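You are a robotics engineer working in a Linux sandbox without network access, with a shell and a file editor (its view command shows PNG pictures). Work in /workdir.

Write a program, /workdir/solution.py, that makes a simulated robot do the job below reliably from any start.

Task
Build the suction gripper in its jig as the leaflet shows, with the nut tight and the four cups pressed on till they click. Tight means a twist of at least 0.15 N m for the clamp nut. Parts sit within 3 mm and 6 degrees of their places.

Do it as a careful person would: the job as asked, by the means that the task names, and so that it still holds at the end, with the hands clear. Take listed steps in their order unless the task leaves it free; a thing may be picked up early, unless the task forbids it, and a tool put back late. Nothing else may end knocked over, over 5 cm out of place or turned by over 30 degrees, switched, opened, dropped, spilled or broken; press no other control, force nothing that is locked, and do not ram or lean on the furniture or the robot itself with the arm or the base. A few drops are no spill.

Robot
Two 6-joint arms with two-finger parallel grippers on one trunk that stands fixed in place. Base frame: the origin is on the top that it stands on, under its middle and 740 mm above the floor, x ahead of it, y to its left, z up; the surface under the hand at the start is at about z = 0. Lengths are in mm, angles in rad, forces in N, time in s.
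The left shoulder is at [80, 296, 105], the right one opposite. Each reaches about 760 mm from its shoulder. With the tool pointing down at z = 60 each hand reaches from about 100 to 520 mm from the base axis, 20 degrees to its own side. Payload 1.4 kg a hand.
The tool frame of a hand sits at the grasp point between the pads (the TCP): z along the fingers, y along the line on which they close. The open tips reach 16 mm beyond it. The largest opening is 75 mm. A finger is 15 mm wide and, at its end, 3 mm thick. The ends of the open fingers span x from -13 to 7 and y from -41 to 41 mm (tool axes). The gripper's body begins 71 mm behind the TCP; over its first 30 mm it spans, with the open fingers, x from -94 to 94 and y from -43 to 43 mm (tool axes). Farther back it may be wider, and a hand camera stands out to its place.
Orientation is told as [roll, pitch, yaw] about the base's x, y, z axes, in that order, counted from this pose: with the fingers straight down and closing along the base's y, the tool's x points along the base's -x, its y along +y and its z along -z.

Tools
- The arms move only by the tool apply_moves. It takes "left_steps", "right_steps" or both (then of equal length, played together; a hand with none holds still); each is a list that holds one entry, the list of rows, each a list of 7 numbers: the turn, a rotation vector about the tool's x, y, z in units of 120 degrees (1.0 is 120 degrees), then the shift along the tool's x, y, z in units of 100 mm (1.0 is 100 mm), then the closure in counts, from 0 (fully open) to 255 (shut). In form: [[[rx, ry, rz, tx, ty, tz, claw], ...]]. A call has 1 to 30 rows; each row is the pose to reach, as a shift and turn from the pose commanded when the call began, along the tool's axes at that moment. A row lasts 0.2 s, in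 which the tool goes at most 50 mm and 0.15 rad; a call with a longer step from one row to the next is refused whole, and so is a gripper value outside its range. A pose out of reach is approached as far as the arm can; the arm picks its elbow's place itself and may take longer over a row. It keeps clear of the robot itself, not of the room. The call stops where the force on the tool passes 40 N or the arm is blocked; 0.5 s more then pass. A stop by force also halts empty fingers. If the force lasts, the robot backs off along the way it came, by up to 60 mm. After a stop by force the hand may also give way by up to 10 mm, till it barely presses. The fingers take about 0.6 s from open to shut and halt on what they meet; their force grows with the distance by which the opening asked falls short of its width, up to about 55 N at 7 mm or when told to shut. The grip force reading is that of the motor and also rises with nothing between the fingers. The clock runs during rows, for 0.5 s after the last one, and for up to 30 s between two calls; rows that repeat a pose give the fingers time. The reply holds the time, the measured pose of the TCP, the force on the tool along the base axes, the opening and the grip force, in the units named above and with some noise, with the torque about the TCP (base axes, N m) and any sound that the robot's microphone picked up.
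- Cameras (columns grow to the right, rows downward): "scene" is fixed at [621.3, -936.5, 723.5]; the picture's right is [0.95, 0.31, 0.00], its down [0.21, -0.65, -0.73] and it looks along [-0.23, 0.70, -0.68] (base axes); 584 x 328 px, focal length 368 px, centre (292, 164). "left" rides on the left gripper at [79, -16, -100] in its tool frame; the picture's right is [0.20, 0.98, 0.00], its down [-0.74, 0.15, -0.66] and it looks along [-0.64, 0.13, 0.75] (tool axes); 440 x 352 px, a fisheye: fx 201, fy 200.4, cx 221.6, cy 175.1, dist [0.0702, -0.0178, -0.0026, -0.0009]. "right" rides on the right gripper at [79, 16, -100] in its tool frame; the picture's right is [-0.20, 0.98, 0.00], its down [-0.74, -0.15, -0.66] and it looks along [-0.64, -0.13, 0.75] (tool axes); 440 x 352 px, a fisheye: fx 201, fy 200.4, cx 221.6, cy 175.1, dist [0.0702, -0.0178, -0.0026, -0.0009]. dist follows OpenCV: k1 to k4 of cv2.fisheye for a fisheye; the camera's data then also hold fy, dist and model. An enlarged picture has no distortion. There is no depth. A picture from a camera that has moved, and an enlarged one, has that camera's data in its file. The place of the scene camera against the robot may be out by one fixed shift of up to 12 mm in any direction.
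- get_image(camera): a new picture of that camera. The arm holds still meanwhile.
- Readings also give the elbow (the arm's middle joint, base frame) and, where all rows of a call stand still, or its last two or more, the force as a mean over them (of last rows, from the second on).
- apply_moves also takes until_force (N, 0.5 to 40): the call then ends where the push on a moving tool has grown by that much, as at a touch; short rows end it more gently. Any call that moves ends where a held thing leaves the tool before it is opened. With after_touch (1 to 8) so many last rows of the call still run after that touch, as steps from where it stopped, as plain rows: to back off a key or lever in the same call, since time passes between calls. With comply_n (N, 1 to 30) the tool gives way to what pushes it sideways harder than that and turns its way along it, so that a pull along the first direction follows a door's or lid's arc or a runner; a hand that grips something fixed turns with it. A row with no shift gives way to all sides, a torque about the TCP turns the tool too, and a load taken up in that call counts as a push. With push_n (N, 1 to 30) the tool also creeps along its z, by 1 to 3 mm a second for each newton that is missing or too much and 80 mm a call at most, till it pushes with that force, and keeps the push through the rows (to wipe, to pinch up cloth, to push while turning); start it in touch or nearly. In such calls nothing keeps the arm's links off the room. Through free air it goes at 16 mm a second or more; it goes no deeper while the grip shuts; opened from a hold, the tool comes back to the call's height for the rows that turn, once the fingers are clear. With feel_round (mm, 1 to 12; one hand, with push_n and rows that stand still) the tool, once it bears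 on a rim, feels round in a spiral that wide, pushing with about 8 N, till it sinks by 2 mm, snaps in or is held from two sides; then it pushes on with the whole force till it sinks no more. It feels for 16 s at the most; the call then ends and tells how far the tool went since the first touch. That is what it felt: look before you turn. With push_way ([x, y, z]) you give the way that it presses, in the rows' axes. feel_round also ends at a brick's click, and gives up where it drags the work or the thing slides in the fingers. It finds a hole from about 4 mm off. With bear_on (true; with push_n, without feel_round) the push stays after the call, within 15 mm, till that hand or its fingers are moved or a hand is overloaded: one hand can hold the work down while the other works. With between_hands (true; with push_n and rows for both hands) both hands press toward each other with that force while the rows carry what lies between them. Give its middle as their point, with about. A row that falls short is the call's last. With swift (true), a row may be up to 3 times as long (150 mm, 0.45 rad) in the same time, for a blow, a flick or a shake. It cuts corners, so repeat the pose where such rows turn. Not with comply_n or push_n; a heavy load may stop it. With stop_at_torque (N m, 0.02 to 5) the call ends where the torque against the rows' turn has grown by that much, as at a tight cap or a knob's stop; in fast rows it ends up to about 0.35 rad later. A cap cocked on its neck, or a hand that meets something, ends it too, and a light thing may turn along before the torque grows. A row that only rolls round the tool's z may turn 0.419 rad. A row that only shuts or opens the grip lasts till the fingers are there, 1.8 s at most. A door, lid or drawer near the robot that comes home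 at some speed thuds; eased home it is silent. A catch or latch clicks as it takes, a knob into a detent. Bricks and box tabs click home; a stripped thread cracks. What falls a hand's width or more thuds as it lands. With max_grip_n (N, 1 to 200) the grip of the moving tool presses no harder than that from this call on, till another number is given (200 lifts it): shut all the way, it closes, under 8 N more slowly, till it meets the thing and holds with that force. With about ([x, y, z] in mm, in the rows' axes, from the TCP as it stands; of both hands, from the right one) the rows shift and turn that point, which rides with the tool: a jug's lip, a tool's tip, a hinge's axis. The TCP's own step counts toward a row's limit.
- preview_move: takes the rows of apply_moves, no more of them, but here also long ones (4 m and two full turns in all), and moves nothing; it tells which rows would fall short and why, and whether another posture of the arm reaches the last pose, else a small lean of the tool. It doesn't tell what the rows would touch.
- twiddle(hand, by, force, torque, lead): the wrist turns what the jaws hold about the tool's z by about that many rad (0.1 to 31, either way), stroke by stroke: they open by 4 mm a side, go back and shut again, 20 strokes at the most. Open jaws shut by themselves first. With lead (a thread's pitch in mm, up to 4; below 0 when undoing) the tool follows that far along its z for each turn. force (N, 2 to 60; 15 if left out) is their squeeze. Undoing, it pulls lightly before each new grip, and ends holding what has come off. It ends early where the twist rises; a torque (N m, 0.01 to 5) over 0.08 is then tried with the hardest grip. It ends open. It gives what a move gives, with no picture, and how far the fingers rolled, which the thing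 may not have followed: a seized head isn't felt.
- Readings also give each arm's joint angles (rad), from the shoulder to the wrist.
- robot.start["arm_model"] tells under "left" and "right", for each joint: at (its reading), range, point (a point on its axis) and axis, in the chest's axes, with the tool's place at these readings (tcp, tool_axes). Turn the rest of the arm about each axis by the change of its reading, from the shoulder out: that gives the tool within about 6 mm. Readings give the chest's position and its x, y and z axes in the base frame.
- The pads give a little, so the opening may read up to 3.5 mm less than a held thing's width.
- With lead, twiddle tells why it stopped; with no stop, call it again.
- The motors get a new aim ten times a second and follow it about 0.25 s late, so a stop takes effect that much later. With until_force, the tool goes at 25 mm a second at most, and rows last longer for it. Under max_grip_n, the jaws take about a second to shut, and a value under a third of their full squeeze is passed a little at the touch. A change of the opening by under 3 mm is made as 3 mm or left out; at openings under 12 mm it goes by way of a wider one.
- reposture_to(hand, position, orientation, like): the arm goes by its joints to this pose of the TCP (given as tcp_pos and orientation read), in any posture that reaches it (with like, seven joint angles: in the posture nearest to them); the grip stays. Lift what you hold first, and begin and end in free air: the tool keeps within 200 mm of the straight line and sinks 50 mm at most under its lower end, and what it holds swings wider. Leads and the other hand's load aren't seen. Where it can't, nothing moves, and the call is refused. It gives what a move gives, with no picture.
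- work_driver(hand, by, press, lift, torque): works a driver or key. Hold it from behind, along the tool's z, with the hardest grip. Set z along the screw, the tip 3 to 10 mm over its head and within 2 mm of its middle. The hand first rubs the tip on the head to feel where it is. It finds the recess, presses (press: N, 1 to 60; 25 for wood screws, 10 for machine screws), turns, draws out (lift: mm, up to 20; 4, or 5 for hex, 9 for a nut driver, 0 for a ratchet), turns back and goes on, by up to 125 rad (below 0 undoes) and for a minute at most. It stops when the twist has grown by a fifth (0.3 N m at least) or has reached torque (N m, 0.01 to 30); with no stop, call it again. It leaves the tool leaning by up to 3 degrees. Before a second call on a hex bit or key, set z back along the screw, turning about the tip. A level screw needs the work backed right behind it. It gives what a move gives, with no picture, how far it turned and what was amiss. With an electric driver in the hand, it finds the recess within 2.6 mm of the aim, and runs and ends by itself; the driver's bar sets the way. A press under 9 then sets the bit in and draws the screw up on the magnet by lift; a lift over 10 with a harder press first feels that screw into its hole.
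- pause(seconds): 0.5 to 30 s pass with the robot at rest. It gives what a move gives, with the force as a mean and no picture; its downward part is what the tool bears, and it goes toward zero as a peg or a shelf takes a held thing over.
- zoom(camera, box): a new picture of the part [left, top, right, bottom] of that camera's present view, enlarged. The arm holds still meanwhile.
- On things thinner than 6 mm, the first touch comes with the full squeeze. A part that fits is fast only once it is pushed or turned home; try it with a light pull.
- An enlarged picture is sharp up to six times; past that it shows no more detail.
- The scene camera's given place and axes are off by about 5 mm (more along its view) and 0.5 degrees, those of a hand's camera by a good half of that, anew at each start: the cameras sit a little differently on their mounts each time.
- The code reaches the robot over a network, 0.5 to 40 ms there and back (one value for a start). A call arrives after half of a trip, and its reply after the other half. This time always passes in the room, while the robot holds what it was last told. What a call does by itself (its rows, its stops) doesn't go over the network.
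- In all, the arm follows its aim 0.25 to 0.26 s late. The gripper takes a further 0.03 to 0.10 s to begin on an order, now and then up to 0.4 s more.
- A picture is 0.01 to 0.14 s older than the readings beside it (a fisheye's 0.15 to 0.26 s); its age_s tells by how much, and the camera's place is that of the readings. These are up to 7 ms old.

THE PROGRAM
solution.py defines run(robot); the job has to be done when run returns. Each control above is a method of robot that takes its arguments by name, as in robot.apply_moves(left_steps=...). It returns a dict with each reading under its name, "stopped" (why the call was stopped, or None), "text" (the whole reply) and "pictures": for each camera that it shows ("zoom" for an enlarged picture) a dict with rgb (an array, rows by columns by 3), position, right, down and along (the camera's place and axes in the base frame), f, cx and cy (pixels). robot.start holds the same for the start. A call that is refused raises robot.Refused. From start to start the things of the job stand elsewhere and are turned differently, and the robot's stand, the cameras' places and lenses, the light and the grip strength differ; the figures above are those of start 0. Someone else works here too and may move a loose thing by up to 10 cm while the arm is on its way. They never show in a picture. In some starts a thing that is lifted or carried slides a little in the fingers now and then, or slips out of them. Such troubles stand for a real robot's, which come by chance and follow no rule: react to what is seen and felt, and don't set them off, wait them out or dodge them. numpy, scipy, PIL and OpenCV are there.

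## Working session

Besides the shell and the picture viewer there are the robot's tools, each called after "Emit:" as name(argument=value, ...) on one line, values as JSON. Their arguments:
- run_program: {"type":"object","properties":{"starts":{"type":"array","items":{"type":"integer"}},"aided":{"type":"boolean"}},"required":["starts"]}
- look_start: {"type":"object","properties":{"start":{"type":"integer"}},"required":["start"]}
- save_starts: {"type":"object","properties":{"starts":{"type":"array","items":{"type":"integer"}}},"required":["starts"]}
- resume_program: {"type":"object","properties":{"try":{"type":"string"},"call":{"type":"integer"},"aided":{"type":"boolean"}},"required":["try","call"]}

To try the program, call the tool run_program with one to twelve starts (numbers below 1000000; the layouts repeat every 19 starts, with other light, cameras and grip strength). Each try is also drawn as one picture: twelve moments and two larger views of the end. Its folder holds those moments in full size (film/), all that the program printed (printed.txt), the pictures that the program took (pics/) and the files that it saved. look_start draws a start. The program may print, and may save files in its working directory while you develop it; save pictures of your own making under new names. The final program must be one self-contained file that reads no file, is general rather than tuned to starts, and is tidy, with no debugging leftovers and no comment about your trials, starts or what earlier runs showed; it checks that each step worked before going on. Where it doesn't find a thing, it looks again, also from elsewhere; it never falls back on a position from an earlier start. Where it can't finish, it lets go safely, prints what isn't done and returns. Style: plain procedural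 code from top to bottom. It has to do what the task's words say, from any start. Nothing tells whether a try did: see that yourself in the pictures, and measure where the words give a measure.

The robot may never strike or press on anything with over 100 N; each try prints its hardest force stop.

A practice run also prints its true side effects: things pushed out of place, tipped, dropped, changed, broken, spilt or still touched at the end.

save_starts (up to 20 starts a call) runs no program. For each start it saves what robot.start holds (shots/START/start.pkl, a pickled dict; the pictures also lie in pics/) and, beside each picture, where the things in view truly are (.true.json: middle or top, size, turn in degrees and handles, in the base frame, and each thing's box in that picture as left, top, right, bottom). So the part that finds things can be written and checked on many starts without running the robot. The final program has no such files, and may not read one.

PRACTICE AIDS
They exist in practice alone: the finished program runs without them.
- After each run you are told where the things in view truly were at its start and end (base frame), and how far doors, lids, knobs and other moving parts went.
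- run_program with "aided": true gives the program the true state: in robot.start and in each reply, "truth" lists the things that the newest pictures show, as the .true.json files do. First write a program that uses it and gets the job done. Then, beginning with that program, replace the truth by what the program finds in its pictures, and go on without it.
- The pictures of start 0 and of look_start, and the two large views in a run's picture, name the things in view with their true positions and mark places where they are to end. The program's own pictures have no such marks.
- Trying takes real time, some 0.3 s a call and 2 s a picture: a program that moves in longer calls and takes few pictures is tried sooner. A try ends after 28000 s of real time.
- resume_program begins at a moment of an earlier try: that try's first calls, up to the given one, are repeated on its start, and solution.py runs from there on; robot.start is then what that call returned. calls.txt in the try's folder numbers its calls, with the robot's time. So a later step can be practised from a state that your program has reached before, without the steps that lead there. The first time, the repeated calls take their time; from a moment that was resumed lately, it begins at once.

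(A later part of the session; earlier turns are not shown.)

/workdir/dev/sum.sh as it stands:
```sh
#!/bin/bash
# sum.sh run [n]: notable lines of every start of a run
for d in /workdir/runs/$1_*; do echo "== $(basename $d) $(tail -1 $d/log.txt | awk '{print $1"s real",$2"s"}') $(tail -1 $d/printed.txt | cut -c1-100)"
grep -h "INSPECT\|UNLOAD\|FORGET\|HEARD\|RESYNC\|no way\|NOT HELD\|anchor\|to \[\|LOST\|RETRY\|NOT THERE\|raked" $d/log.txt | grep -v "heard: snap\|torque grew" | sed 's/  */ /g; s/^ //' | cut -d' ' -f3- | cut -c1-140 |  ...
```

```bash
cd /workdir && ls src dev runs | head -80 && wc -l src/* && cat dev/f.sh && bash dev/sum.sh 043 | head -60
```

```text
dev:
debug.py
ed.py
f.sh
jigs.pkl
k1.py
kin0.py
lg.sh
lib.py
m0.py
mkworlds.py
mock.py
mont.py
plans.py
scenes.py
sum.sh
t_a.py
t_b.py
t_drop.py
t_fall.py
t_fall2.py
t_grip.py
t_id.py
t_nut.py
t_r.py
t_rake.py
t_spring.py
t_survey.py
truth.py
worlds.pkl
worlds2.pkl

runs:
001_start0
003_start0
004_start0
005_start0
006_start0
007_start0
008_start11
009_start11
011_start0
012_start0
012_start1
012_start2
012_start25
012_start3
012_start4
012_start5
012_start7
012_start8
012_start9
013_start7
014_start0
014_start15
014_start3
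014_start7
015_start0
015_start15
015_start3
015_start7
016_start0
016_start15
016_start3
016_start7
017_start3
017_start7
018_start7
019_start3
020_start3
021_start3
022_start3
023_start0
023_start15
023_start3
023_start7
024_start0
025_start0
026_start7
027_start7
   134 src/10_base.py
    72 src/20_shapes.py
   136 src/25_kinds.py
   174 src/30_vision.py
   173 src/35_find.py
   375 src/40_arm.py
   432 src/50_survey.py
   171 src/60_plan.py
   396 src/70_handle.py
    65 src/75_fasten.py
   118 src/80_job.py
  2246 total
f () 
{ 
    awk -v a=$2 -v b=$3 '{n=substr($3,2)+0} n>=a&&n<=b' runs/${R}_start$1/log.txt | grep -v "checkpoint\|relocate\| loose \| jig \|stock" | sed 's/  */ /g; s/\[ /[/g; s/^ //' | cut -d' ' -f3- | cut -c1-${4:-150}
}
g () 
{ 
    awk -v a=$2 -v b=$3 '{n=substr($3,2)+0} n>=a&&n<=b' runs/${R}_start$1/log.txt | grep "$4" | sed 's/  */ /g; s/\[ /[/g; s/^ //' | cut -d' ' -f3- | cut -c1-${5:-110}
}
== 043_start214 85s real 37s Not done: the right arm could not be measured against the jig
== 043_start215 1298s real 1213s Not done: these parts are not in place: cup
#545 plan cup [ 538.69 -180.71] right cost 5.5 tilt 19 to [ 329.44 -335. ] FALLEN 67 -> 67
#566 plan cup [ 329.45 -334.73] right cost 1.9 tilt 21 to [ 512.56 -501.56] FALLEN 67 -> 0
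#649 plan cup [ 773.62 -363.06] left cost inf tilt 0 to [229.94 157.1 ]
== 043_start216 1295s real 1266s The gripper is built.
#62 anchor [-12.09 -20.23 0. 0. 0. 47.24] [ 359.77 -200.07 0. ]
#149 RETRY hub
== 043_start217 1232s real 1211s The gripper is built.
#68 anchor [-11.13 -9.41 0. 0. 0. 20.65] [ 364.36 -200.44 0. ]
#135 RETRY hub
#279 plan short arm [ 603.54 -206.52] right cost 9.4 tilt 12 to [239.47 -19.56]
#626 plan cup [ 681.04 -549.67] right cost 5.8 tilt 52 to [297.74 76.85]
== 043_start218 1335s real 1300s The gripper is built.
#229 RESYNC None [ -0.55 -9.49 6.45 -70.36 -7.02 -0.97]
#231 RESYNC None [ -0.7 -20.32 -2.81 -71.56 -5.33 -1.3 ]
#233 NOT THERE
#235 plan long arm [434.26 82.43] left cost 7.3 tilt 12 to [163.62 39.5 ]
== 043_start220 645s real 632s Not done: these parts are not in place: ejector, nut, spring, spring, spring, spring, cup, cup, cup,
#230 HEARD stopped in row 5 (right hand): the held thing left the tool; the commanded pose is now the measured one
#230 NOT HELD 0.0
#267 plan short arm [ 692.83 -167.05] right cost 8.2 tilt 45 to [238.35 134.04]
#316 plan ejector [ 661.38 -381.96] right cost 8.4 tilt 45 to [417.47 -0.69]
#328 HEARD stopped in row 9 (right hand): the held thing left the tool; the commanded pose is now the measured one
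#329 UNLOAD ejector 0.0
#330 FORGET ejector [ 597.97 -164.55 170.37]
#334 plan ejector [ 651.9 -257.81] left cost inf tilt 0 to [317.42 61.61]
== 043_start221 1544s real 1542s The gripper is built.
#95 HEARD stopped in row 5 (right hand): the held thing left the tool; the commanded pose is now the measured one
#96 UNLOAD hub 0.0
#97 FORGET hub [328.7 19.22 222.78]
#252 HEARD stopped in row 5 (right hand): the held thing left the tool; the commanded pose is now the measured one
#252 NOT HELD 0.0
#285 plan short arm [ 586.47 -120.86] left cost 12.3 tilt 48 to [185.63 -73.35]
#296 plan short arm [ 584.93 -117.27] left cost 13.6 tilt 48 to [ 275.01 -304.13]
#392 plan nut [ 691.64 -426.91] right cost 7.3 tilt 45 to [272.44 63.82]
== 043_start222 1356s real 1260s The gripper is built.
#306 plan nut [ 538.1 -579.97] right cost 6.0 tilt 35 to [ 329.05 -539.46]
#571 plan cup [ 405.66 -603.44] right cost 2.8 tilt 25 to [ 395.14 -537.5 ] FALLEN 67 -> 0
== 043_start223 1246s real 1180s The gripper is built.
== 043_start224 1640s real 1647s The gripper is built.
#169 plan stem [136.35 366.54] left cost 38.0 tilt 12 to [262.96 439.21]
#370 plan ejector [ 401.74 -178.94] right cost 6.3 tilt 12 to [176.65 68.28]
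#788 plan cup [ 235.97 -204.49] left cost 4.3 tilt 24 to [143.13 -53.2 ]
== 043_start225 1451s real 1377s The gripper is built.
#254 plan short arm [ 703.85 -582.16] left cost inf tilt 0 to [168. 44.7]
#267 raked [-104.1 21.11 4.1 ] [ 1.4 -0.3 1.9]
#271 plan short arm [ 624.43 -588.5 ] right cost 11.0 tilt 48 to [373.34 53.03]
#351 plan nut [ 581.3 -197.97] right cost 5.7 tilt 24 to [184.16 -1.71]
#359 plan nut [ 580.51 -198.12] right cost 7.1 tilt 24 to [183.64 38.64]
#363 plan nut [ 574.24 -277.46] right cost 7.3 tilt 24 to [ 432.01 -368.67]
```

```bash
cd /workdir && cat runs/043_start214/log.txt | cut -c1-220 | tail -60; ls runs/043_start214 runs/043_start214/pics
```

```text
   2    2 #2 add mast [0. 0. 0.] -0.0
  28   13 #18 jig scene [(np.float64(0.1724137931034483), np.float32(0.2508397)), (np.float64(0.15418502202643172), np.float32(0.3661966))]
  47   21 #33 jig scene [(np.float64(0.25980392156862747), np.float32(0.3435964)), (np.float64(0.1625), np.float32(0.2669053))]
  55   29 #36 jig left [(np.float64(0.2), np.float32(0.28191328))]
  63   37 #39 jig right [(np.float64(0.9905660377358491), np.float32(0.4186957)), (np.float64(0.0847457627118644), np.float32(0.2570968))]
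  63   37 #39 add jig [ 353.17 -204.51    0.  ] 135.33035020297476
  74   37 #39 leaflet 0.3652841775648056 [0.37 0.36 0.36 0.36 0.33 0.33 0.32 0.31 0.3  0.3  0.28 0.28 0.28 0.27 0.26 0.21 0.19 0.18 0.15 0.14 0.13 0.13 0.13 0.12 0.12 0.12 0.12 0.12 0.11 0.1 ]
  83   37 #39 leaflet 0.7312548181840351 [ 0.73  0.5   0.48  0.47  0.44  0.42  0.42  0.41  0.41  0.41  0.41  0.4   0.39  0.38  0.38  0.37  0.37  0.37  0.37  0.36  0.36  0.36  0.35  0.35  0.17 -0.79 -0.81 -0.82 -0.84 -0.9
  83   37 #39 add leaflet [ 463.45 -162.46    0.  ] -161.27386197956076
  83   37 #39 add wall [ 386.12 -240.69    0.  ] 135.33035020297476
  85   37 #39 views 0
  85   37 #39 checkpoint end
runs/043_start214:
calls.txt
data.pkl
film
film.png
log.txt
meta_0006.pkl
meta_0007.pkl
meta_0008.pkl
meta_0009.pkl
meta_0010.pkl
meta_0011.pkl
meta_0012.pkl
meta_0013.pkl
meta_0014.pkl
meta_0015.pkl
meta_0016.pkl
meta_0017.pkl
meta_0018.pkl
meta_0021.pkl
meta_0022.pkl
meta_0023.pkl
meta_0024.pkl
meta_0025.pkl
meta_0026.pkl
meta_0027.pkl
meta_0028.pkl
meta_0029.pkl
meta_0030.pkl
meta_0031.pkl
meta_0032.pkl
meta_0033.pkl
meta_0036.pkl
meta_0039.pkl
pics
printed.txt
solution.py
state_0039.pkl

runs/043_start214/pics:
000_left.json
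000_left.png
000_right.json
000_right.png
000_scene.json
000_scene.png
007_scene.json
007_scene.png
008_zoom.json
008_zoom.png
009_zoom.json
009_zoom.png
010_zoom.json
010_zoom.png
011_zoom.json
011_zoom.png
012_zoom.json
012_zoom.png
013_zoom.json
013_zoom.png
014_zoom.json
014_zoom.png
015_zoom.json
015_zoom.png
016_zoom.json
016_zoom.png
017_zoom.json
017_zoom.png
018_zoom.json
018_zoom.png
019_zoom.json
019_zoom.png
023_scene.json
023_scene.png
024_zoom.json
024_zoom.png
025_zoom.json
025_zoom.png
026_zoom.json
026_zoom.png
027_zoom.json
027_zoom.png
028_zoom.json
028_zoom.png
029_zoom.json
029_zoom.png
030_zoom.json
030_zoom.png
031_zoom.json
031_zoom.png
032_zoom.json
032_zoom.png
033_zoom.json
033_zoom.png
034_zoom.json
034_zoom.png
035_zoom.json
035_zoom.png
039_zoom.json
039_zoom.png
043_zoom.json
043_zoom.png
```

```bash
cd /workdir && cat src/50_survey.py
```

```text
# ------------------------------------------------------------------ looking

STOCK = {"hub": 1, "stem": 4, "long arm": 1, "short arm": 1, "ejector": 1, "nut": 1, "spring": 4, "cup": 4, "tray": 1}
TABLE_MIDDLE, TABLE_REACH = np.array([350.0, 0.0]), 760


def things(kind=None, state=None):
    return [t for t in S["things"] if kind in (None, t["kind"]) and state in (None, t["state"])]


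def add_thing(kind, pose, state="loose"):
    S["things"].append(dict(kind=kind, pose=pose, state=state, failures=[], strayed=S["handled"]))
    log("add", kind, vector(pose)[:3], np.degrees(yaw_of(pose)))  # dev
    return S["things"][-1]


def forget(thing):
    """Strikes off a part that is not where it was thought to be; the next search begins there."""
    S["things"] = [other for other in S["things"] if other is not thing]
    S["lost at"], thing["state"] = thing["pose"][:3, 3], "lost"
    log("FORGET", thing["kind"], thing["pose"][:3, 3])  # dev


def bodies(camera, but=(), margin=None):
    """All that a camera may see, as (shape, pose); with a margin, as hulls that are so much too big."""
    found = []
    for thing in S["things"]:
        about = KINDS[thing["kind"]]
        if about["shape"] and thing["state"] != "held" and not any(thing is b for b in but):
            found.append((about["shape"] if margin is None else filled(about["hulls"], margin), thing["pose"]))
    for hand in HANDS:
        arm = S[hand]
        found.append((fingers(arm["gap"]), tool_at(hand)) if hand == camera else (filled(arm_hulls(hand), 8), np.eye(4)))
        if arm["load"] and not any(arm["load"] is b for b in but):
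            found.append((KINDS[arm["load"]["kind"]]["shape"], tool_at(hand) @ arm["grip"]))
    return found


def peek(camera, points, margin=10.0):
    """An enlarged picture that takes in the points and so many mm round them."""
    lens = S["scene"] if camera == "scene" else S[camera]["fisheye"]
    pose = S["scene error"] @ lens["told"] if camera == "scene" else tool_at(camera) @ S[camera]["lens"]
    local = moved(inv(pose), np.reshape(points, (-1, 3)))
    uv, extra = project(lens, local), (margin * lens["f"] / norm(local))[:, None]
    limit = np.array(lens["size"])
    low, high = np.clip((uv - extra).min(0), 0, limit), np.clip((uv + extra).max(0), 0, limit)
    side = np.clip((high - low).max(), 60, 300)
    corner = np.clip((low + high - side) / 2, 0, limit - side)
    reply = S["robot"].zoom(camera=camera, box=[int(v) for v in (*corner, *(corner + side))])
    return prepared(reply["pictures"]["zoom"], pose)


def scene_picture():
    """The scene camera's view of the table at four times its size, pieced together."""
    whole = prepared(S["robot"].get_image(camera="scene")["pictures"]["scene"])
    width, height = np.array(whole["size"]) // 4
    rgb = cv2.resize(whole["rgb"][:4 * height, :4 * width].astype(np.float32), None, fx=4, fy=4)
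    spots = pixels(whole, table_spots(40))
    for i, j in np.unique((spots[inside(whole, spots, 0)] // [width, height]).astype(int).clip(0, 3), axis=0):
        box = [int(v) for v in (i * width, j * height, (i + 1) * width, (j + 1) * height)]
        tile = cv2.resize(S["robot"].zoom(camera="scene", box=box)["pictures"]["zoom"]["rgb"], (4 * width, 4 * height))
        area = rgb[4 * box[1]:4 * box[3], 4 * box[0]:4 * box[2]]
        area[:] = tile * (area.mean((0, 1)) / tile.mean((0, 1)))
    picture = prepared(dict(whole, rgb=rgb, f=4 * whole["f"], cx=4 * whole["cx"], cy=4 * whole["cy"]))
    return dict(picture, pose=S["scene error"] @ picture["told"])


def table_spots(step):
    """Spots on the table that a hand can reach."""
    spots = np.stack(np.meshgrid(np.arange(-60, 800, step), np.arange(-720, 721, step), 0.0), -1).reshape(-1, 3)
    reach = np.array([norm(spots[:, :2] - S[hand]["base"][:2]) for hand in HANDS]).min(0)
    return spots[(reach > 110) & (reach < 740)]


def parked(hand, swing):
    return np.array([swing * np.sign(S[hand]["base"][1]), -0.45, 1.9, 1.45, 0, 0])


def park_swings(hand):
    """The swings at which an arm can wait, those that hide least from the scene camera first."""
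    whole, spots = S["scene"], table_spots(25)
    weight, swings = np.exp(-(norm(spots[:, :2] - [330, 0]) / 350) ** 2), np.array([0.9, 1.2, 1.5, 1.9, 2.3])
    seen = [weight @ sampled(open_view(whole, [(filled(arm_hulls(hand, parked(hand, swing))), np.eye(4))]), pixels(whole, spots))
            for swing in swings]
    return swings[np.argsort(-np.array(seen) / weight.sum() + 0.02 * np.abs(swings - 1.5))]


def draw_back(hand, swing):
    """Folds an arm and swings it aside; nothing on the table has to be known for that."""
    folded = parked(hand, swing)
    return follow(hand, spaced(hand, [S[hand]["q"], np.r_[S[hand]["q"][0], folded[1:]], folded], 38, 0.115), 75)


def find_jig(camera, picture, centre, reach):
    """Adds the jig if a picture shows it; the scene camera is levelled by it."""
    found = find(picture, "jig", centre, reach, bodies(camera, margin=8), sureness=12)
    log("jig", camera, [f[:2] for f in found])  # dev
    if found and found[0][0] > 0.6:
        seen = fit_pose([picture], KINDS["jig"]["shape"], found[0][2], [5, 5, 8, 0.006, 0.006, 0.02], bodies(camera))[0]
        jig = on_table("jig", shift(0.5 * (at_height(picture, pixels(picture, seen[:3, 3]), 0) - seen[:3, 3])) @ seen)
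        picture["pose"] = jig @ inv(seen) @ picture["pose"]
        S["jig"], S["adrift"] = add_thing("jig", jig, "fixed"), camera != "scene"
        if camera == "scene":
            S["scene error"] = jig @ inv(seen)


def find_jig_and_leaflet():
    """Finds both: with the scene camera, or else with the hands' cameras from high up. Returns the scene camera's picture."""
    for choice in range(2):
        for hand in HANDS:
            draw_back(hand, park_swings(hand)[choice])
        overview = scene_picture()
        S["overview"] = open_view(S["scene"], bodies("scene", margin=10))
        if not things("jig"):
            find_jig("scene", overview, TABLE_MIDDLE, 450)
        if things("jig"):
            find_leaflet("scene", overview)
        if things("leaflet"):
            return overview
    for (shoulder, elbow), swing, hand in itertools.product(((-0.42, 1.62), (-0.55, 1.45)), (0.3, -0.4, 1.0), HANDS):
        if not things("leaflet") and go_to(hand, np.r_[parked(hand, swing)[0], shoulder, elbow, 1.45, 0, 0], 75):
            picture = peek(hand, moved(tool_at(hand), [[x, y, 300] for x in (-200, 120) for y in (-300, 300)]))
            if not things("jig"):
                find_jig(hand, picture, at_height(picture, np.array(picture["size"]) / 2, 0), 300)
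                if things("jig"):
                    find_leaflet("scene", overview)
            if things("jig") and not things("leaflet"):
                find_leaflet(hand, picture)
    return overview


def find_leaflet(camera, picture):
    hiding = bodies(camera, margin=8)
    mask, shape, fits = open_view(picture, hiding), KINDS["leaflet"]["shape"], []
    for blob in blobs(picture, mask, "leaflet", TABLE_MIDDLE, TABLE_REACH, KINDS["leaflet"]["middle"][2])[:2]:
        facing = np.arctan2(blob[1], blob[0]) - np.pi / 2
        trials = [slide(picture, mask, "leaflet", upright(*blob[:2], facing + yaw) @ shift(0, 26), 120)
                  for yaw in np.arange(-1.2, 1.21, 0.12)]
        for standing, T in sorted(trials, key=lambda trial: -trial[0])[:5]:
            for nudge in (-20, 0, 20):
                P, share = settle_on_table(picture, "leaflet", T @ shift(0, nudge), hiding, 25, 2)
                fits.append((share + slide(picture, mask, "leaflet", P, 0)[0], P))
    merit, T = max(fits, key=lambda fit: fit[0], default=(0, None))
    log("leaflet", merit, np.round(sorted([f[0] for f in fits])[::-1], 2))  # dev
    if merit > 0.65:
        add_thing("leaflet", on_table("leaflet", T), "fixed")
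        along = nearest_twin("jig", S["jig"]["pose"], T)
        add_thing("wall", upright(T[0, 3], T[1, 3], yaw_of(along)) @ shift(0, 110), "fixed")


def jig_guesses(picture, hiding):
    """Where the jig may be in a picture from a camera that is turned and shifted by more than is known; the likeliest first."""
    jig, eye, mask, guesses = S["jig"]["pose"], picture["pose"][:3, 3], open_view(picture, hiding), []
    for yaw, farther in itertools.product((-0.12, 0, 0.12), (-0.14, -0.07, 0, 0.07, 0.14)):
        T = shift(farther * (jig[:3, 3] - eye)) @ jig @ turn(2, yaw)
        standing, P = slide(picture, mask, "jig", T, 70)
        swing = np.cross(*[unit(moved(pose, KINDS["jig"]["middle"]) - eye) for pose in (T, P)])
        guesses.append((standing, shift(eye) @ motion([0, 0, 0, *swing]) @ shift(-eye) @ T))
    return [T for _, T in sorted(guesses, key=lambda guess: -guess[0])]


def sight_jig(hand, sighting):
    """Measures the jig in a picture from a hand's camera; returns whether it was seen well."""
    arm, jig, shape = S[hand], S["jig"]["pose"], KINDS["jig"]["shape"]
    tool = tool_at(hand, sighting["q"])
    picture, hiding = dict(sighting["picture"], pose=tool @ arm["lens"]), [(fingers(75), tool)]

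    def fitted(T, reach):
        reaches = np.geomspace(max(reach * scale_at(picture, T[:3, 3]), 6), 2.5, 6)
        return fit_pose([picture], shape, T, [20, 20, 20, 0.1, 0.1, 0.1], hiding, reaches)

    best = fitted(picture["pose"] @ sighting["seen"], 4) if "seen" in sighting else fitted(jig, 10)
    for T in [jig, *jig_guesses(picture, hiding)[:4]] if best[1] < 0.85 else []:
        if best[1] < 0.85:
            best = max(best, fitted(T, 15), fitted(T, 7), key=lambda fit: fit[1])
    T, share, count, doubt = best
    log("sight jig", hand, round(share, 2), count, round(picture["f"]), vector(inv(jig) @ T) * [1, 1, 1, 1000, 1000, 1000], np.sqrt(np.diag(doubt)) * [1, 1, 1, 1000, 1000, 1000])  # dev
    if share < 0.85: show("jig", picture, [(shape, T)], hiding)  # dev
    doubt = 2 * doubt + np.diag(np.square([0.5, 0.5, 0.3, 0.001, 0.001, 0.002]))
    sighting.update(seen=inv(picture["pose"]) @ T, weight=np.linalg.cholesky(inv(doubt)))
    return share > 0.75 and count > 60


def viewpoints(hand, swings, count):
    """Random arm angles at which the hand points downward, well clear of all things."""
    angles = S["dice"].uniform([swings[0], -0.6, 0.7, 0, -0.6, -1.9], [swings[1], 1.2, 2.5, 1.45, 0.6, 1.9], (count, 6))
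    tools = tool_at(hand, angles)
    able = (tools[:, 2, 2] < -0.65) & (tools[:, 2, 3] > 120) & (tools[:, 2, 3] < 330)
    room, lowest = clearance(tools[able], gripper_balls(hand, 75), surroundings(hand) + KINDS["mast"]["hulls"], 60)
    return angles[able][(room > 55) & (lowest > 110) & (own_room(hand, angles[able], 75) > 5)]


def in_view(hand, angles, points):
    """For each set of angles: which points the hand's camera shows clear of the fingers, and the way to them."""
    tools = tool_at(hand, angles)
    sight = points - (tools @ S[hand]["lens"])[:, None, :3, 3]
    local = sight @ tools[:, :3, :3]
    ahead, aside = np.arctan2(-local[..., 0], local[..., 2]), np.arctan2(np.abs(local[..., 1]), norm(local[..., ::2]))
    return (ahead > 0) & (ahead < 0.6) & (aside < 0.6), sight


def jig_views(hand, count):
    """Arm angles, as unlike as may be, from which the hand's camera has a good view of the jig."""
    jig = S["jig"]["pose"]
    way = jig[:2, 3] - S[hand]["base"][:2]
    angles = viewpoints(hand, np.arctan2(way[1], way[0]) + np.array([-0.7, 0.7]), 30000)
    shown, sight = in_view(hand, angles, moved(jig, [[x, y, 23] for x in (-120, 0, 120) for y in (-82, 0, 82)]))
    distance = norm(sight[:, 4])
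    good = (shown.mean(1) > 0.6) & (distance < max(300, norm(way) - 170)) & (sight[:, 4, 2] < -0.55 * distance)
    angles, merit = angles[good], (shown.mean(1) + distance / 400 - 0.1 * norm(angles[:, 4:]))[good]
    log("views", len(angles))  # dev
    views = [angles[merit.argmax()]] if len(angles) else []
    while 0 < len(views) < count:
        views.append(angles[np.argmax(norm((angles[:, None] - views) * [2, 1.5, 1.5, 1.5, 1.5, 0.7]).min(1))])
    return views


def learn_lens(hand, pictures):
    """Finds how a hand's camera truly sits, from its view of the open fingers."""
    arm = S[hand]
    own, shape, lens = [dict(picture, pose=arm["told lens"]) for picture in pictures], fingers(75), arm["told lens"]
    spread = [4, 4, 8, 0.005, 0.005, 0.005]
    fits = [fit_pose(own[:2], shape, np.eye(4), spread, (), (20, 10, 5, 2.5), lens, [x, 0, z, 0, 0, 0], 60)
            for x, z in itertools.product((-4, 0, 4), (-8, 0, 8))]
    start = vector(inv(lens) @ max(fits, key=lambda fit: fit[1])[0] @ lens)
    T, share, _, _ = fit_pose(own, shape, np.eye(4), spread, (), (5, 3, 2.5), lens, start, 150)
    log("lens", hand, np.round([f[1] for f in fits], 2), share, vector(T) * [1, 1, 1, 1000, 1000, 1000])  # dev
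    show("lens", own[0], [(fingers(75), T)], [])  # dev
    arm["lens"] = inv(T) @ arm["told lens"]
    adopt(hand, arm["errors"])


def anchor_jig(hand):
    """Moves a jig that only a hand's camera has found so that this arm stands where it is told to."""
    arm = S[hand]
    drift = upright(*(arm["base"][:2] + arm["errors"][7:9]), arm["errors"][0] + arm["errors"][12]) @ shift(*-arm["base"][:2])
    S["jig"]["pose"], S["adrift"] = inv(drift) @ S["jig"]["pose"], False
    log("anchor", milli(drift), S["jig"]["pose"][:3, 3])  # dev
    arm["errors"][[0, 7, 8, 12]] = 0
    learn_errors(hand)


def calibrate(hand, count):
    """Learns an arm's errors from views of the jig. Returns whether there were enough."""
    arm, views, sightings, close_ups = S[hand], jig_views(hand, count), [], []
    while views:
        view = views.pop(np.argmin(norm(np.array(views) - arm["q"])) if sightings else 0)
        if not go_to(hand, view, 75):
            continue
        margin = 50 if len(arm["sightings"]) < 2 else 15
        sightings.append(dict(q=arm["q"], picture=peek(hand, corners_of("jig", S["jig"]["pose"]), margin)))
        if len(close_ups) < 4:
            close_ups.append(peek(hand, moved(tool_at(hand), [[0, 45, 10], [0, -45, 10]])))
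        if sight_jig(hand, sightings[-1]):
            arm["sightings"].append(sightings[-1])
            learn_errors(hand)
    if arm["sightings"]:
        learn_lens(hand, close_ups)
        arm["sightings"] = [sighting for sighting in sightings if sight_jig(hand, sighting)]
    if len(arm["sightings"]) < 3:
        return False
    learn_errors(hand)
    if S["adrift"]:
        anchor_jig(hand)
    log(hand, "errors", arm["errors"][:6] * 1000, arm["errors"][6:] * ([1] * 4 + [1000] * 3 + [1] * 3 + [1000] * 3), "rms", S["rms"], len(arm["sightings"]))  # dev
    return True


def label_side():
    """Finds the jig's axes as the leaflet has them, with the label toward -x."""
    patch, ink = np.stack(np.meshgrid(np.arange(-108, -35, 0.5), np.arange(-74, -54, 0.5), 23.0), -1)[:, :, 0], np.zeros(2)
    sightings = [sighting for hand in HANDS for sighting in S[hand]["sightings"]]
    for sighting, side in itertools.product(sightings, (0, 1)):
        picture = sighting["picture"]
        uv = project(picture, moved(sighting["seen"] @ turn(2, side * np.pi), patch))
        light = sampled(np.log(picture["planes"][..., 0] + 4), uv)
        detail = np.abs(light - cv2.GaussianBlur(light, (0, 0), 4)) * inside(picture, uv)
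        ink[side] += np.minimum(detail, 0.05).mean()
    log("label", ink * 1000)  # dev
    for sighting in sightings:
        del sighting["picture"]
    S["front"] = S["jig"]["pose"] @ turn(2, np.pi * ink.argmax())


def missing():
    return [kind for kind, count in STOCK.items() if len(things(kind)) < count]


def refit(picture, kind, T, hiding, reach):
    """Fits a part that rests within reach (mm) of T. Returns how well it stands out, how well it fits, and its pose."""
    standing, slid = slide(picture, open_view(picture, hiding), kind, T, reach)
    near = 0.03 * KINDS[kind]["size"] + 2.5
    best = settle_on_table(picture, kind, slid, hiding, near, 1.0, thorough=True)
    if best[1] < 0.75 and norm(slid[:3, 3] - T[:3, 3]) > near:
        best = max(best, settle_on_table(picture, kind, T, hiding, near, 1.0), key=lambda fit: fit[1])
    return standing, best[1], best[0]


def fine_fit(picture, kind, T, hiding):
    """Fits a resting part as exactly as may be. Returns its pose, the share of its edges that were found, and their number."""
    rough, lean = "rough" in KINDS[kind], 0.03 if is_lying(T) else 0.004
    return fit_pose([picture], KINDS[kind]["shape"], on_table(kind, T) if rough else T, [4, 4, 0.7 if rough else 4, lean, lean, 0.05],
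                    hiding, [], shift(moved(T, KINDS[kind]["middle"])), finish=narrowing(picture, kind, T, 1.6 if rough else 1.3))[:3]


def refit_fallen(picture, kind, T, hiding):
    """As refit, for a part that may have fallen over: of its ways to rest, that one counts which accounts for most edges."""
    centre = moved(T, KINDS[kind]["middle"])[:2]
    rivals = [P for rest in rests_of(kind) for _, _, P in find(picture, kind, centre, 35, hiding, [rest])[:1]]
    fits = [refit(picture, kind, on_table(kind, P), hiding, 10) for P in [T, *rivals]]
    log("   rests", kind, [(round(float(b), 2), round(np.degrees(lean_of(P)))) for _, b, P in fits])  # dev
    return max(fits, key=lambda fit: fit[1] if kind == "spring" else np.prod(fine_fit(picture, kind, fit[2], hiding)[1:]))


def spot(camera, picture, kind, centre, reach, most, but=()):
    """The poses of up to most parts of a kind that a picture shows; a close-up settles what is doubtful."""
    rests, poses = rests_of(kind)[:None if S["handled"] else 1], []
    found = find(picture, kind, centre, reach, bodies(camera, but, margin=2), rests, most, sureness=3)
    log("stock", camera, kind, [(round(float(a), 2), round(float(b), 2), *T[:2, 3].round().astype(int).tolist(), round(np.degrees(lean_of(T)))) for a, b, T in found])  # dev
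    found = [f for f in found if is_free(kind, f[2], but)]
    if kind == "spring":  # its wire is too fine to show from afar
        found = sorted([(0.5, standing, T) for _, standing, T in found if standing > 0.3], key=lambda f: -f[1])
    for share, _, T in found[:most + 2]:
        if share > 0.35 and (share < 0.7 or len(rests) > 1) and len(poses) < most:
            close_up, hiding = peek(camera, corners_of(kind, T), 25), bodies(camera, but)
            _, share, T = refit_fallen(close_up, kind, T, hiding) if len(rests) > 1 else refit(close_up, kind, on_table(kind, T), hiding, 10)
            log("   close-up", kind, round(float(share), 2), T[:2, 3], round(np.degrees(lean_of(T))))  # dev
            if len(rests) > 1: show("close-up " + kind, close_up, [(KINDS[kind]["shape"], T)], hiding)  # dev
        if share > 0.6:
            poses.append(on_table(kind, T))
    return poses[:most]


def take_stock(camera, picture, centre, reach):
    """Adds the missing parts that a picture shows."""
    for kind in sorted(missing(), key=lambda kind: KINDS[kind]["tint"] not in HUES):
        for T in spot(camera, picture, kind, centre, reach, STOCK[kind] - len(things(kind))):
            if is_free(kind, T):
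                add_thing(kind, T)


def is_free(kind, T, but=()):
    """Whether a thing could stand there, beside all else that is known."""
    centre = moved(T, KINDS[kind]["middle"])[None]
    return all(distances(centre, one)[0] > 3 for one in thing_hulls(but) + arm_hulls("left")[:2] + arm_hulls("right")[:2])


def search(kinds):
    """Looks over the table with the hands' cameras, from one place after another, until no part of these kinds is missing.

    It begins near where a part was lost, or else with what the scene camera could not see.
    """
    near, S["lost at"] = S["lost at"], None
    spots = moved(S["front"], np.stack(np.meshgrid(np.arange(-600, 601, 25), np.arange(-380, 330, 25), 15), -1).reshape(-1, 3))
    spots = spots[np.all([distances(spots, one) > 5 for one in thing_hulls(things(state="loose"))], axis=0)]
    worth = np.exp(-(norm((moved(inv(S["front"]), spots)) / [520, 300, 1e9])) ** 4)
    if near is None:
        worth *= 1 - 0.7 * sampled(S["overview"], pixels(S["scene"], spots))
    else:
        worth = 0.01 * worth + np.exp(-(norm(spots[:, :2] - near[:2]) / 130) ** 2)
    views = []
    for hand in HANDS:
        angles = viewpoints(hand, (-2.3, 2.3), 7000)
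        shown, sight = in_view(hand, angles, spots)
        views += [(hand, q, good) for q, good in zip(angles, shown & (norm(sight) < 400) & (sight[..., 2] < -0.6 * norm(sight)))]
    for _ in range(30):
        if not set(missing()) & set(kinds):
            break
        hand, q, good = views.pop(np.argmax([worth[good].sum() * (1 + 0.4 * (hand == S["working"])) for hand, _, good in views]))
        if good.any() and go_to(hand, q, 75):
            picture = peek(hand, spots[good], 25)
            log("search", hand, spots[good].mean(0), good.sum(), round(worth.sum()), missing())  # dev
            take_stock(hand, picture, spots[good].mean(0)[:2], 260)
            worth[good] *= 0.5 - 0.38 * sampled(open_view(picture, bodies(hand)), pixels(picture, spots[good]))


def make_room(hand, goal=None):
    """Parks the other arm before this one sets to work, on the side away from the angles that it goes to."""
    other, S["working"] = other_of(hand), hand
    if goal is not None:
        tools, balls = tool_at(hand, goal)[None], gripper_balls(hand, 75)
        rests = np.array([parked(other, swing) + [0, out, -out, 0, 0, 0] for out in (0, 0.65) for swing in (1.5, 0.9, 2.2, 0.3)])
        room, _ = clearance(tool_at(other, rests), gripper_balls(other, 75), thing_hulls())
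        rests = [S[other]["rest"], *rests[(room > 15) & (own_room(other, rests, 75) > 3)]]
        S[other]["rest"] = max(rests, key=lambda q: clearance(tools, balls, arm_hulls(other, q)[2:], 110.0)[0][0])
    if norm(S[other]["q"] - S[other]["rest"]) < 0.2:
        return True
    if norm(tool_at(hand)[:2, 3] - S[other]["base"][:2]) < 330:
        travel(hand, S[hand]["rest"])
    return travel(other, S[other]["rest"], 75)


def go_to(hand, goal, gap=None):
    return not np.isnan(goal).any() and make_room(hand, goal) and travel(hand, goal, gap)


def begin(robot):
    S.update(robot=robot, things=[], heard="", working=None, handled=False, dice=np.random.default_rng(0),
             scene=prepared(robot.start["pictures"]["scene"]))
    S["scene error"], S["lost at"] = np.eye(4), None
    for hand in HANDS:
        shoulder = robot.start["arm_model"][hand]["point"]
        base = np.array([*shoulder[0][:2], robot.start["chest position"][2]])
        S[hand] = dict(base=base, bias=np.zeros(6), claw=0, load=None, sightings=[], levels=[],
                       fisheye=prepared(robot.start["pictures"][hand]))
    note(robot.start)
    for hand in HANDS:
        arm = S[hand]
        arm["lens"] = arm["told lens"] = inv(forward(hand, arm["q"])) @ arm["fisheye"]["told"]
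        adopt(hand, np.zeros(len(DOUBT)))
    for hand in HANDS:
        S[hand]["rest"] = parked(hand, park_swings(hand)[0])
        reset_aim(hand)
    add_thing("mast", np.eye(4), "fixed")


def survey():
    """Finds all things and learns both arms' errors. Returns what stands in the way of the job, if anything."""
    picture = find_jig_and_leaflet()
    if not things("leaflet"):
        return "the jig or the leaflet was not found"
    if not S["adrift"]:
        take_stock("scene", picture, TABLE_MIDDLE, TABLE_REACH)
    S["main"] = min(HANDS, key=lambda hand: norm(S["jig"]["pose"][:2, 3] - S[hand]["base"][:2]))
    for hand in sorted(HANDS, key=lambda hand: (hand == S["main"]) != S["adrift"]):
        if not calibrate(hand, 10 if hand == S["main"] else 7):
            return "the %s arm could not be measured against the jig" % hand
    things("mast")[0]["pose"] = upright(*np.mean([S[hand]["errors"][7:9] for hand in HANDS], axis=0))
    label_side()
    search(STOCK)
```

```bash
cd /workdir && cat src/10_base.py src/80_job.py
```

```text
import contextlib
import itertools
import re

import cv2
import numpy as np
from scipy import ndimage
from scipy.optimize import least_squares
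from scipy.spatial.transform import Rotation

HANDS = ("left", "right")
S = {}  # everything that the program has learnt about the robot and the table


# ---------------------------------------------------------------- geometry

def shift(x, y=0.0, z=0.0):
    T = np.eye(4)
    T[:3, 3] = x if np.ndim(x) else (x, y, z)
    return T


def turn(axis, angle):
    """Rotation about axis 0, 1 or 2; angle may be an array."""
    angle = np.asarray(angle, float)
    T = np.zeros(angle.shape + (4, 4))
    i, j = (axis + 1) % 3, (axis + 2) % 3
    T[..., axis, axis] = T[..., 3, 3] = 1
    T[..., i, i] = T[..., j, j] = np.cos(angle)
    T[..., j, i] = np.sin(angle)
    T[..., i, j] = -np.sin(angle)
    return T


def motion(v):
    """Pose from a shift (mm) and a rotation vector (rad)."""
    T = shift(v[:3])
    T[:3, :3] = cv2.Rodrigues(np.array(v[3:], float))[0]
    return T


def vector(T):
    return np.r_[T[:3, 3], Rotation.from_matrix(T[:3, :3]).as_rotvec()]


def inv(T):
    return np.linalg.inv(T)


def moved(T, points):
    return np.asarray(points, float) @ T[:3, :3].T + T[:3, 3]


def upright(x, y, yaw=0.0, z=0.0):
    return shift(x, y, z) @ turn(2, yaw)


def yaw_of(T):
    return np.arctan2(-T[0, 1], T[1, 1])


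def lean_of(T):
    return np.arccos(np.clip(T[2, 2], -1, 1))


def wrap(angle, period=2 * np.pi):
    return (angle + period / 2) % period - period / 2


def norm(v):
    return np.linalg.norm(v, axis=-1)


def unit(v):
    return v / (norm(v)[..., None] + 1e-12)


def between(A, B, part):
    """The pose that lies this part of the straight way from A to B."""
    return A @ motion(part * vector(inv(A) @ B))


# -------------------------------------------------------------- kinematics

DOWN = np.diag([-1.0, 1.0, -1.0, 1.0])
AXES = (2, 1, 1, 1, 0, 2)
LINKS = ((20, 0, 0), (0, 0, 264), (-60, 0, 245), (0, 0, 74), (0, 0, 0), (44, 0, 166.2))
Q_LOW = np.array([-2.5, -1.5, 0.45, -1.50, -1.45, -1.99])
Q_HIGH = np.array([2.5, 2.0, 2.95, 1.50, 1.45, 1.99])


def link_frames(hand, q):
    """The frame at the far end of each link; the last one is the tool's."""
    q = np.asarray(q, float)
    T, frames = shift(S[hand]["base"]), []
    for j in range(6):
        T = T @ turn(AXES[j], q[..., j]) @ shift(*LINKS[j])
        frames.append(T)
    return frames


def forward(hand, q):
    return link_frames(hand, q)[-1]


def inverse(hand, T):
    """Joint angles for a tool pose, or for many; NaN where it is too far."""
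    R = T[..., :3, :3]
    wrist = T[..., :3, 3] - R @ np.array(LINKS[5]) - S[hand]["base"]
    swing = np.arctan2(wrist[..., 1], wrist[..., 0])
    M = turn(2, -swing)[..., :3, :3] @ R
    pitch = np.arctan2(M[..., 0, 2], M[..., 2, 2]) % (2 * np.pi)
    r = np.hypot(wrist[..., 0], wrist[..., 1]) - LINKS[0][0] - LINKS[3][2] * np.sin(pitch)
    z = wrist[..., 2] - LINKS[3][2] * np.cos(pitch)
    upper, fore = LINKS[1][2], np.hypot(LINKS[2][0], LINKS[2][2])
    with np.errstate(invalid="ignore"):
        bend = np.arccos((r * r + z * z - upper ** 2 - fore ** 2) / (2 * upper * fore))
    shoulder = np.arctan2(r, z) - np.arctan2(fore * np.sin(bend), upper + fore * np.cos(bend))
    elbow = bend + np.arctan2(-LINKS[2][0], LINKS[2][2])
    return np.stack([swing, shoulder, elbow, pitch - shoulder - elbow,
                     -np.arcsin(np.clip(M[..., 1, 2], -1, 1)),
                     np.arctan2(M[..., 1, 0], M[..., 1, 1])], -1)


def in_range(q, margin=0.0):
    return np.all((q >= Q_LOW + margin) & (q <= Q_HIGH - margin), axis=-1)


def jacobian(hand, q):
    """Shift (mm) and turn (rad) of the TCP in base axes for each rad of a joint."""
    frames = [shift(S[hand]["base"])] + link_frames(hand, q)
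    axes = np.array([frames[j + 1][:3, AXES[j]] for j in range(6)])
    levers = np.array([frames[6][:3, 3] - frames[j][:3, 3] for j in range(6)])
    return np.vstack([np.cross(axes, levers).T, axes.T])


# ------------------------------------------------------------------ the job

def seats():
    """Each part's place in the jig, in the leaflet's order; of two like places, the farther one comes first."""
    jig, base = S["front"], S[S["main"]]["base"]
    posts = sorted(SEATS, key=lambda xy: -norm(moved(jig, [*xy, 0]) - base))
    order = [("hub", 0, 0, FLOOR), *[("stem", x, y, FLOOR) for x, y in posts], ("long arm", 0, 0, 32.5), ("short arm", 0, 0, 32.5),
             ("ejector", 0, 0, 48.5), ("nut", 0, 0, 70.5), *[("spring", x, y, 48.5) for x, y in posts], *[("cup", x, y, 72.5) for x, y in posts]]
    return [(kind, jig @ shift(x, y, z)) for kind, x, y, z in order]


def fit_in(hand, seat):
    """Seats the held part, makes it fast if it needs that, and lets go. Returns whether it sits there."""
    arm, thing, since = S[hand], S[hand]["load"], len(S["heard"])
    kind, seen = thing["kind"], insert(hand, seat)
    if seen is None or (kind == "nut" and not tighten(hand, seen)) or (kind == "cup" and not press_home(hand, since)):
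        return False
    seat = nearest_twin(kind, seat, seen)
    grasp = inv(seat) @ tool_at(hand)
    let_go(hand, "built", seat)
    height = inspect(hand, thing)
    if height is None or height > 3: log("INSPECT FAILED", height)  # dev
    if height is None:
        forget(thing)
    elif height > 3 and kind not in ("nut", "cup"):
        thing["pose"] = shift(0, 0, height) @ seat
        grab(hand, thing, grasp)
    return height is not None and height <= 3


def unload(hand):
    """Frees a hand after a step that failed: it sets its part down, or strikes it off if that has been dropped."""
    arm, thing = S[hand], S[hand]["load"]
    log("UNLOAD", thing["kind"], arm["gap"])  # dev
    checkpoint("unload")  # dev
    rise(hand, max(110 - tool_at(hand)[2, 3], GRIPS[thing["kind"]]["entry"] + 15))
    for place in resting_places(thing, 12, rest_of(thing["kind"], thing["pose"]))[0]:
        if not holding(hand) or put(hand, place):
            break
    if arm["load"] and not holding(hand):
        thing["pose"], arm["load"] = tool_at(hand), None
        forget(thing)
        set_gap(hand, 75)


def first_step(parts, seat):
    """The first of these parts for which there is a plan, and its first step."""
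    return next(((thing, step) for thing in parts for step in [plan(thing, seat)] if step), (None, None))


def neighbours(part):
    """The loose parts that may hem in a part, the nearest first."""
    gaps = [(min(distances(corners_of(thing["kind"], thing["pose"]), one).min() for one in hulls_of(part)), thing)
            for thing in things(state="loose") if thing is not part and thing["kind"] in GRIPS]
    return [thing for gap, thing in sorted(gaps, key=lambda pair: pair[0]) if gap < 80]


def bring(kind, seat):
    """Brings one part to its seat. Returns whether it is there."""
    for _ in range(14):
        if not things(kind, "loose"):
            search([kind])
        loose = sorted(things(kind, "loose"), key=lambda thing: norm(thing["pose"][:2, 3] - S[S["main"]]["base"][:2]))
        thing, step = first_step(loose, seat)
        if step is None and loose:
            if kind.endswith("arm") and rake(loose[0]):
                continue
            thing, step = first_step(neighbours(loose[0]), None)
        if step is None:
            return False
        hand, grasp, place = step
        if not (approach(hand, thing, grasp, wide_gap(kind)) and grab(hand, thing, grasp)):
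            thing["failures"].append(hand)
            continue
        checkpoint("held " + kind)  # dev
        if place is not None:
            put(hand, place)
        elif fit_in(hand, seat):
            return True
        if S[hand]["load"]:
            unload(hand)
        if thing["state"] == "built":
            break
    return False


def build():
    """Brings all parts to their seats. Returns what is left undone, if anything."""
    order = seats()
    for step, (kind, seat) in enumerate(order):
        if step < len(things(state="built")): continue  # dev
        checkpoint("before %d %s" % (step, kind))  # dev
        if not bring(kind, seat):
            return "these parts are not in place: " + ", ".join(kind for kind, _ in order[step:])


def withdraw():
    """Sets down whatever is still held, and parks both arms clear of the work."""
    for hand in sorted(HANDS, key=lambda hand: hand != S["working"]):
        if S[hand]["load"]:
            unload(hand)
        if not S[hand]["load"] and norm(S[hand]["q"] - S[hand]["rest"]) > 0.2:
            travel(hand, S[hand]["rest"], 75)


def run(robot):
    robot = Counted(robot)  # dev
    begin(robot)
    try:
        undone = survey() or build()
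    except robot.Refused as refusal:
        undone = "the robot refused a move: %s" % refusal
    checkpoint("end")  # dev
    with contextlib.suppress(robot.Refused):
        withdraw()
    print("Not done: " + undone if undone else "The gripper is built.")
```

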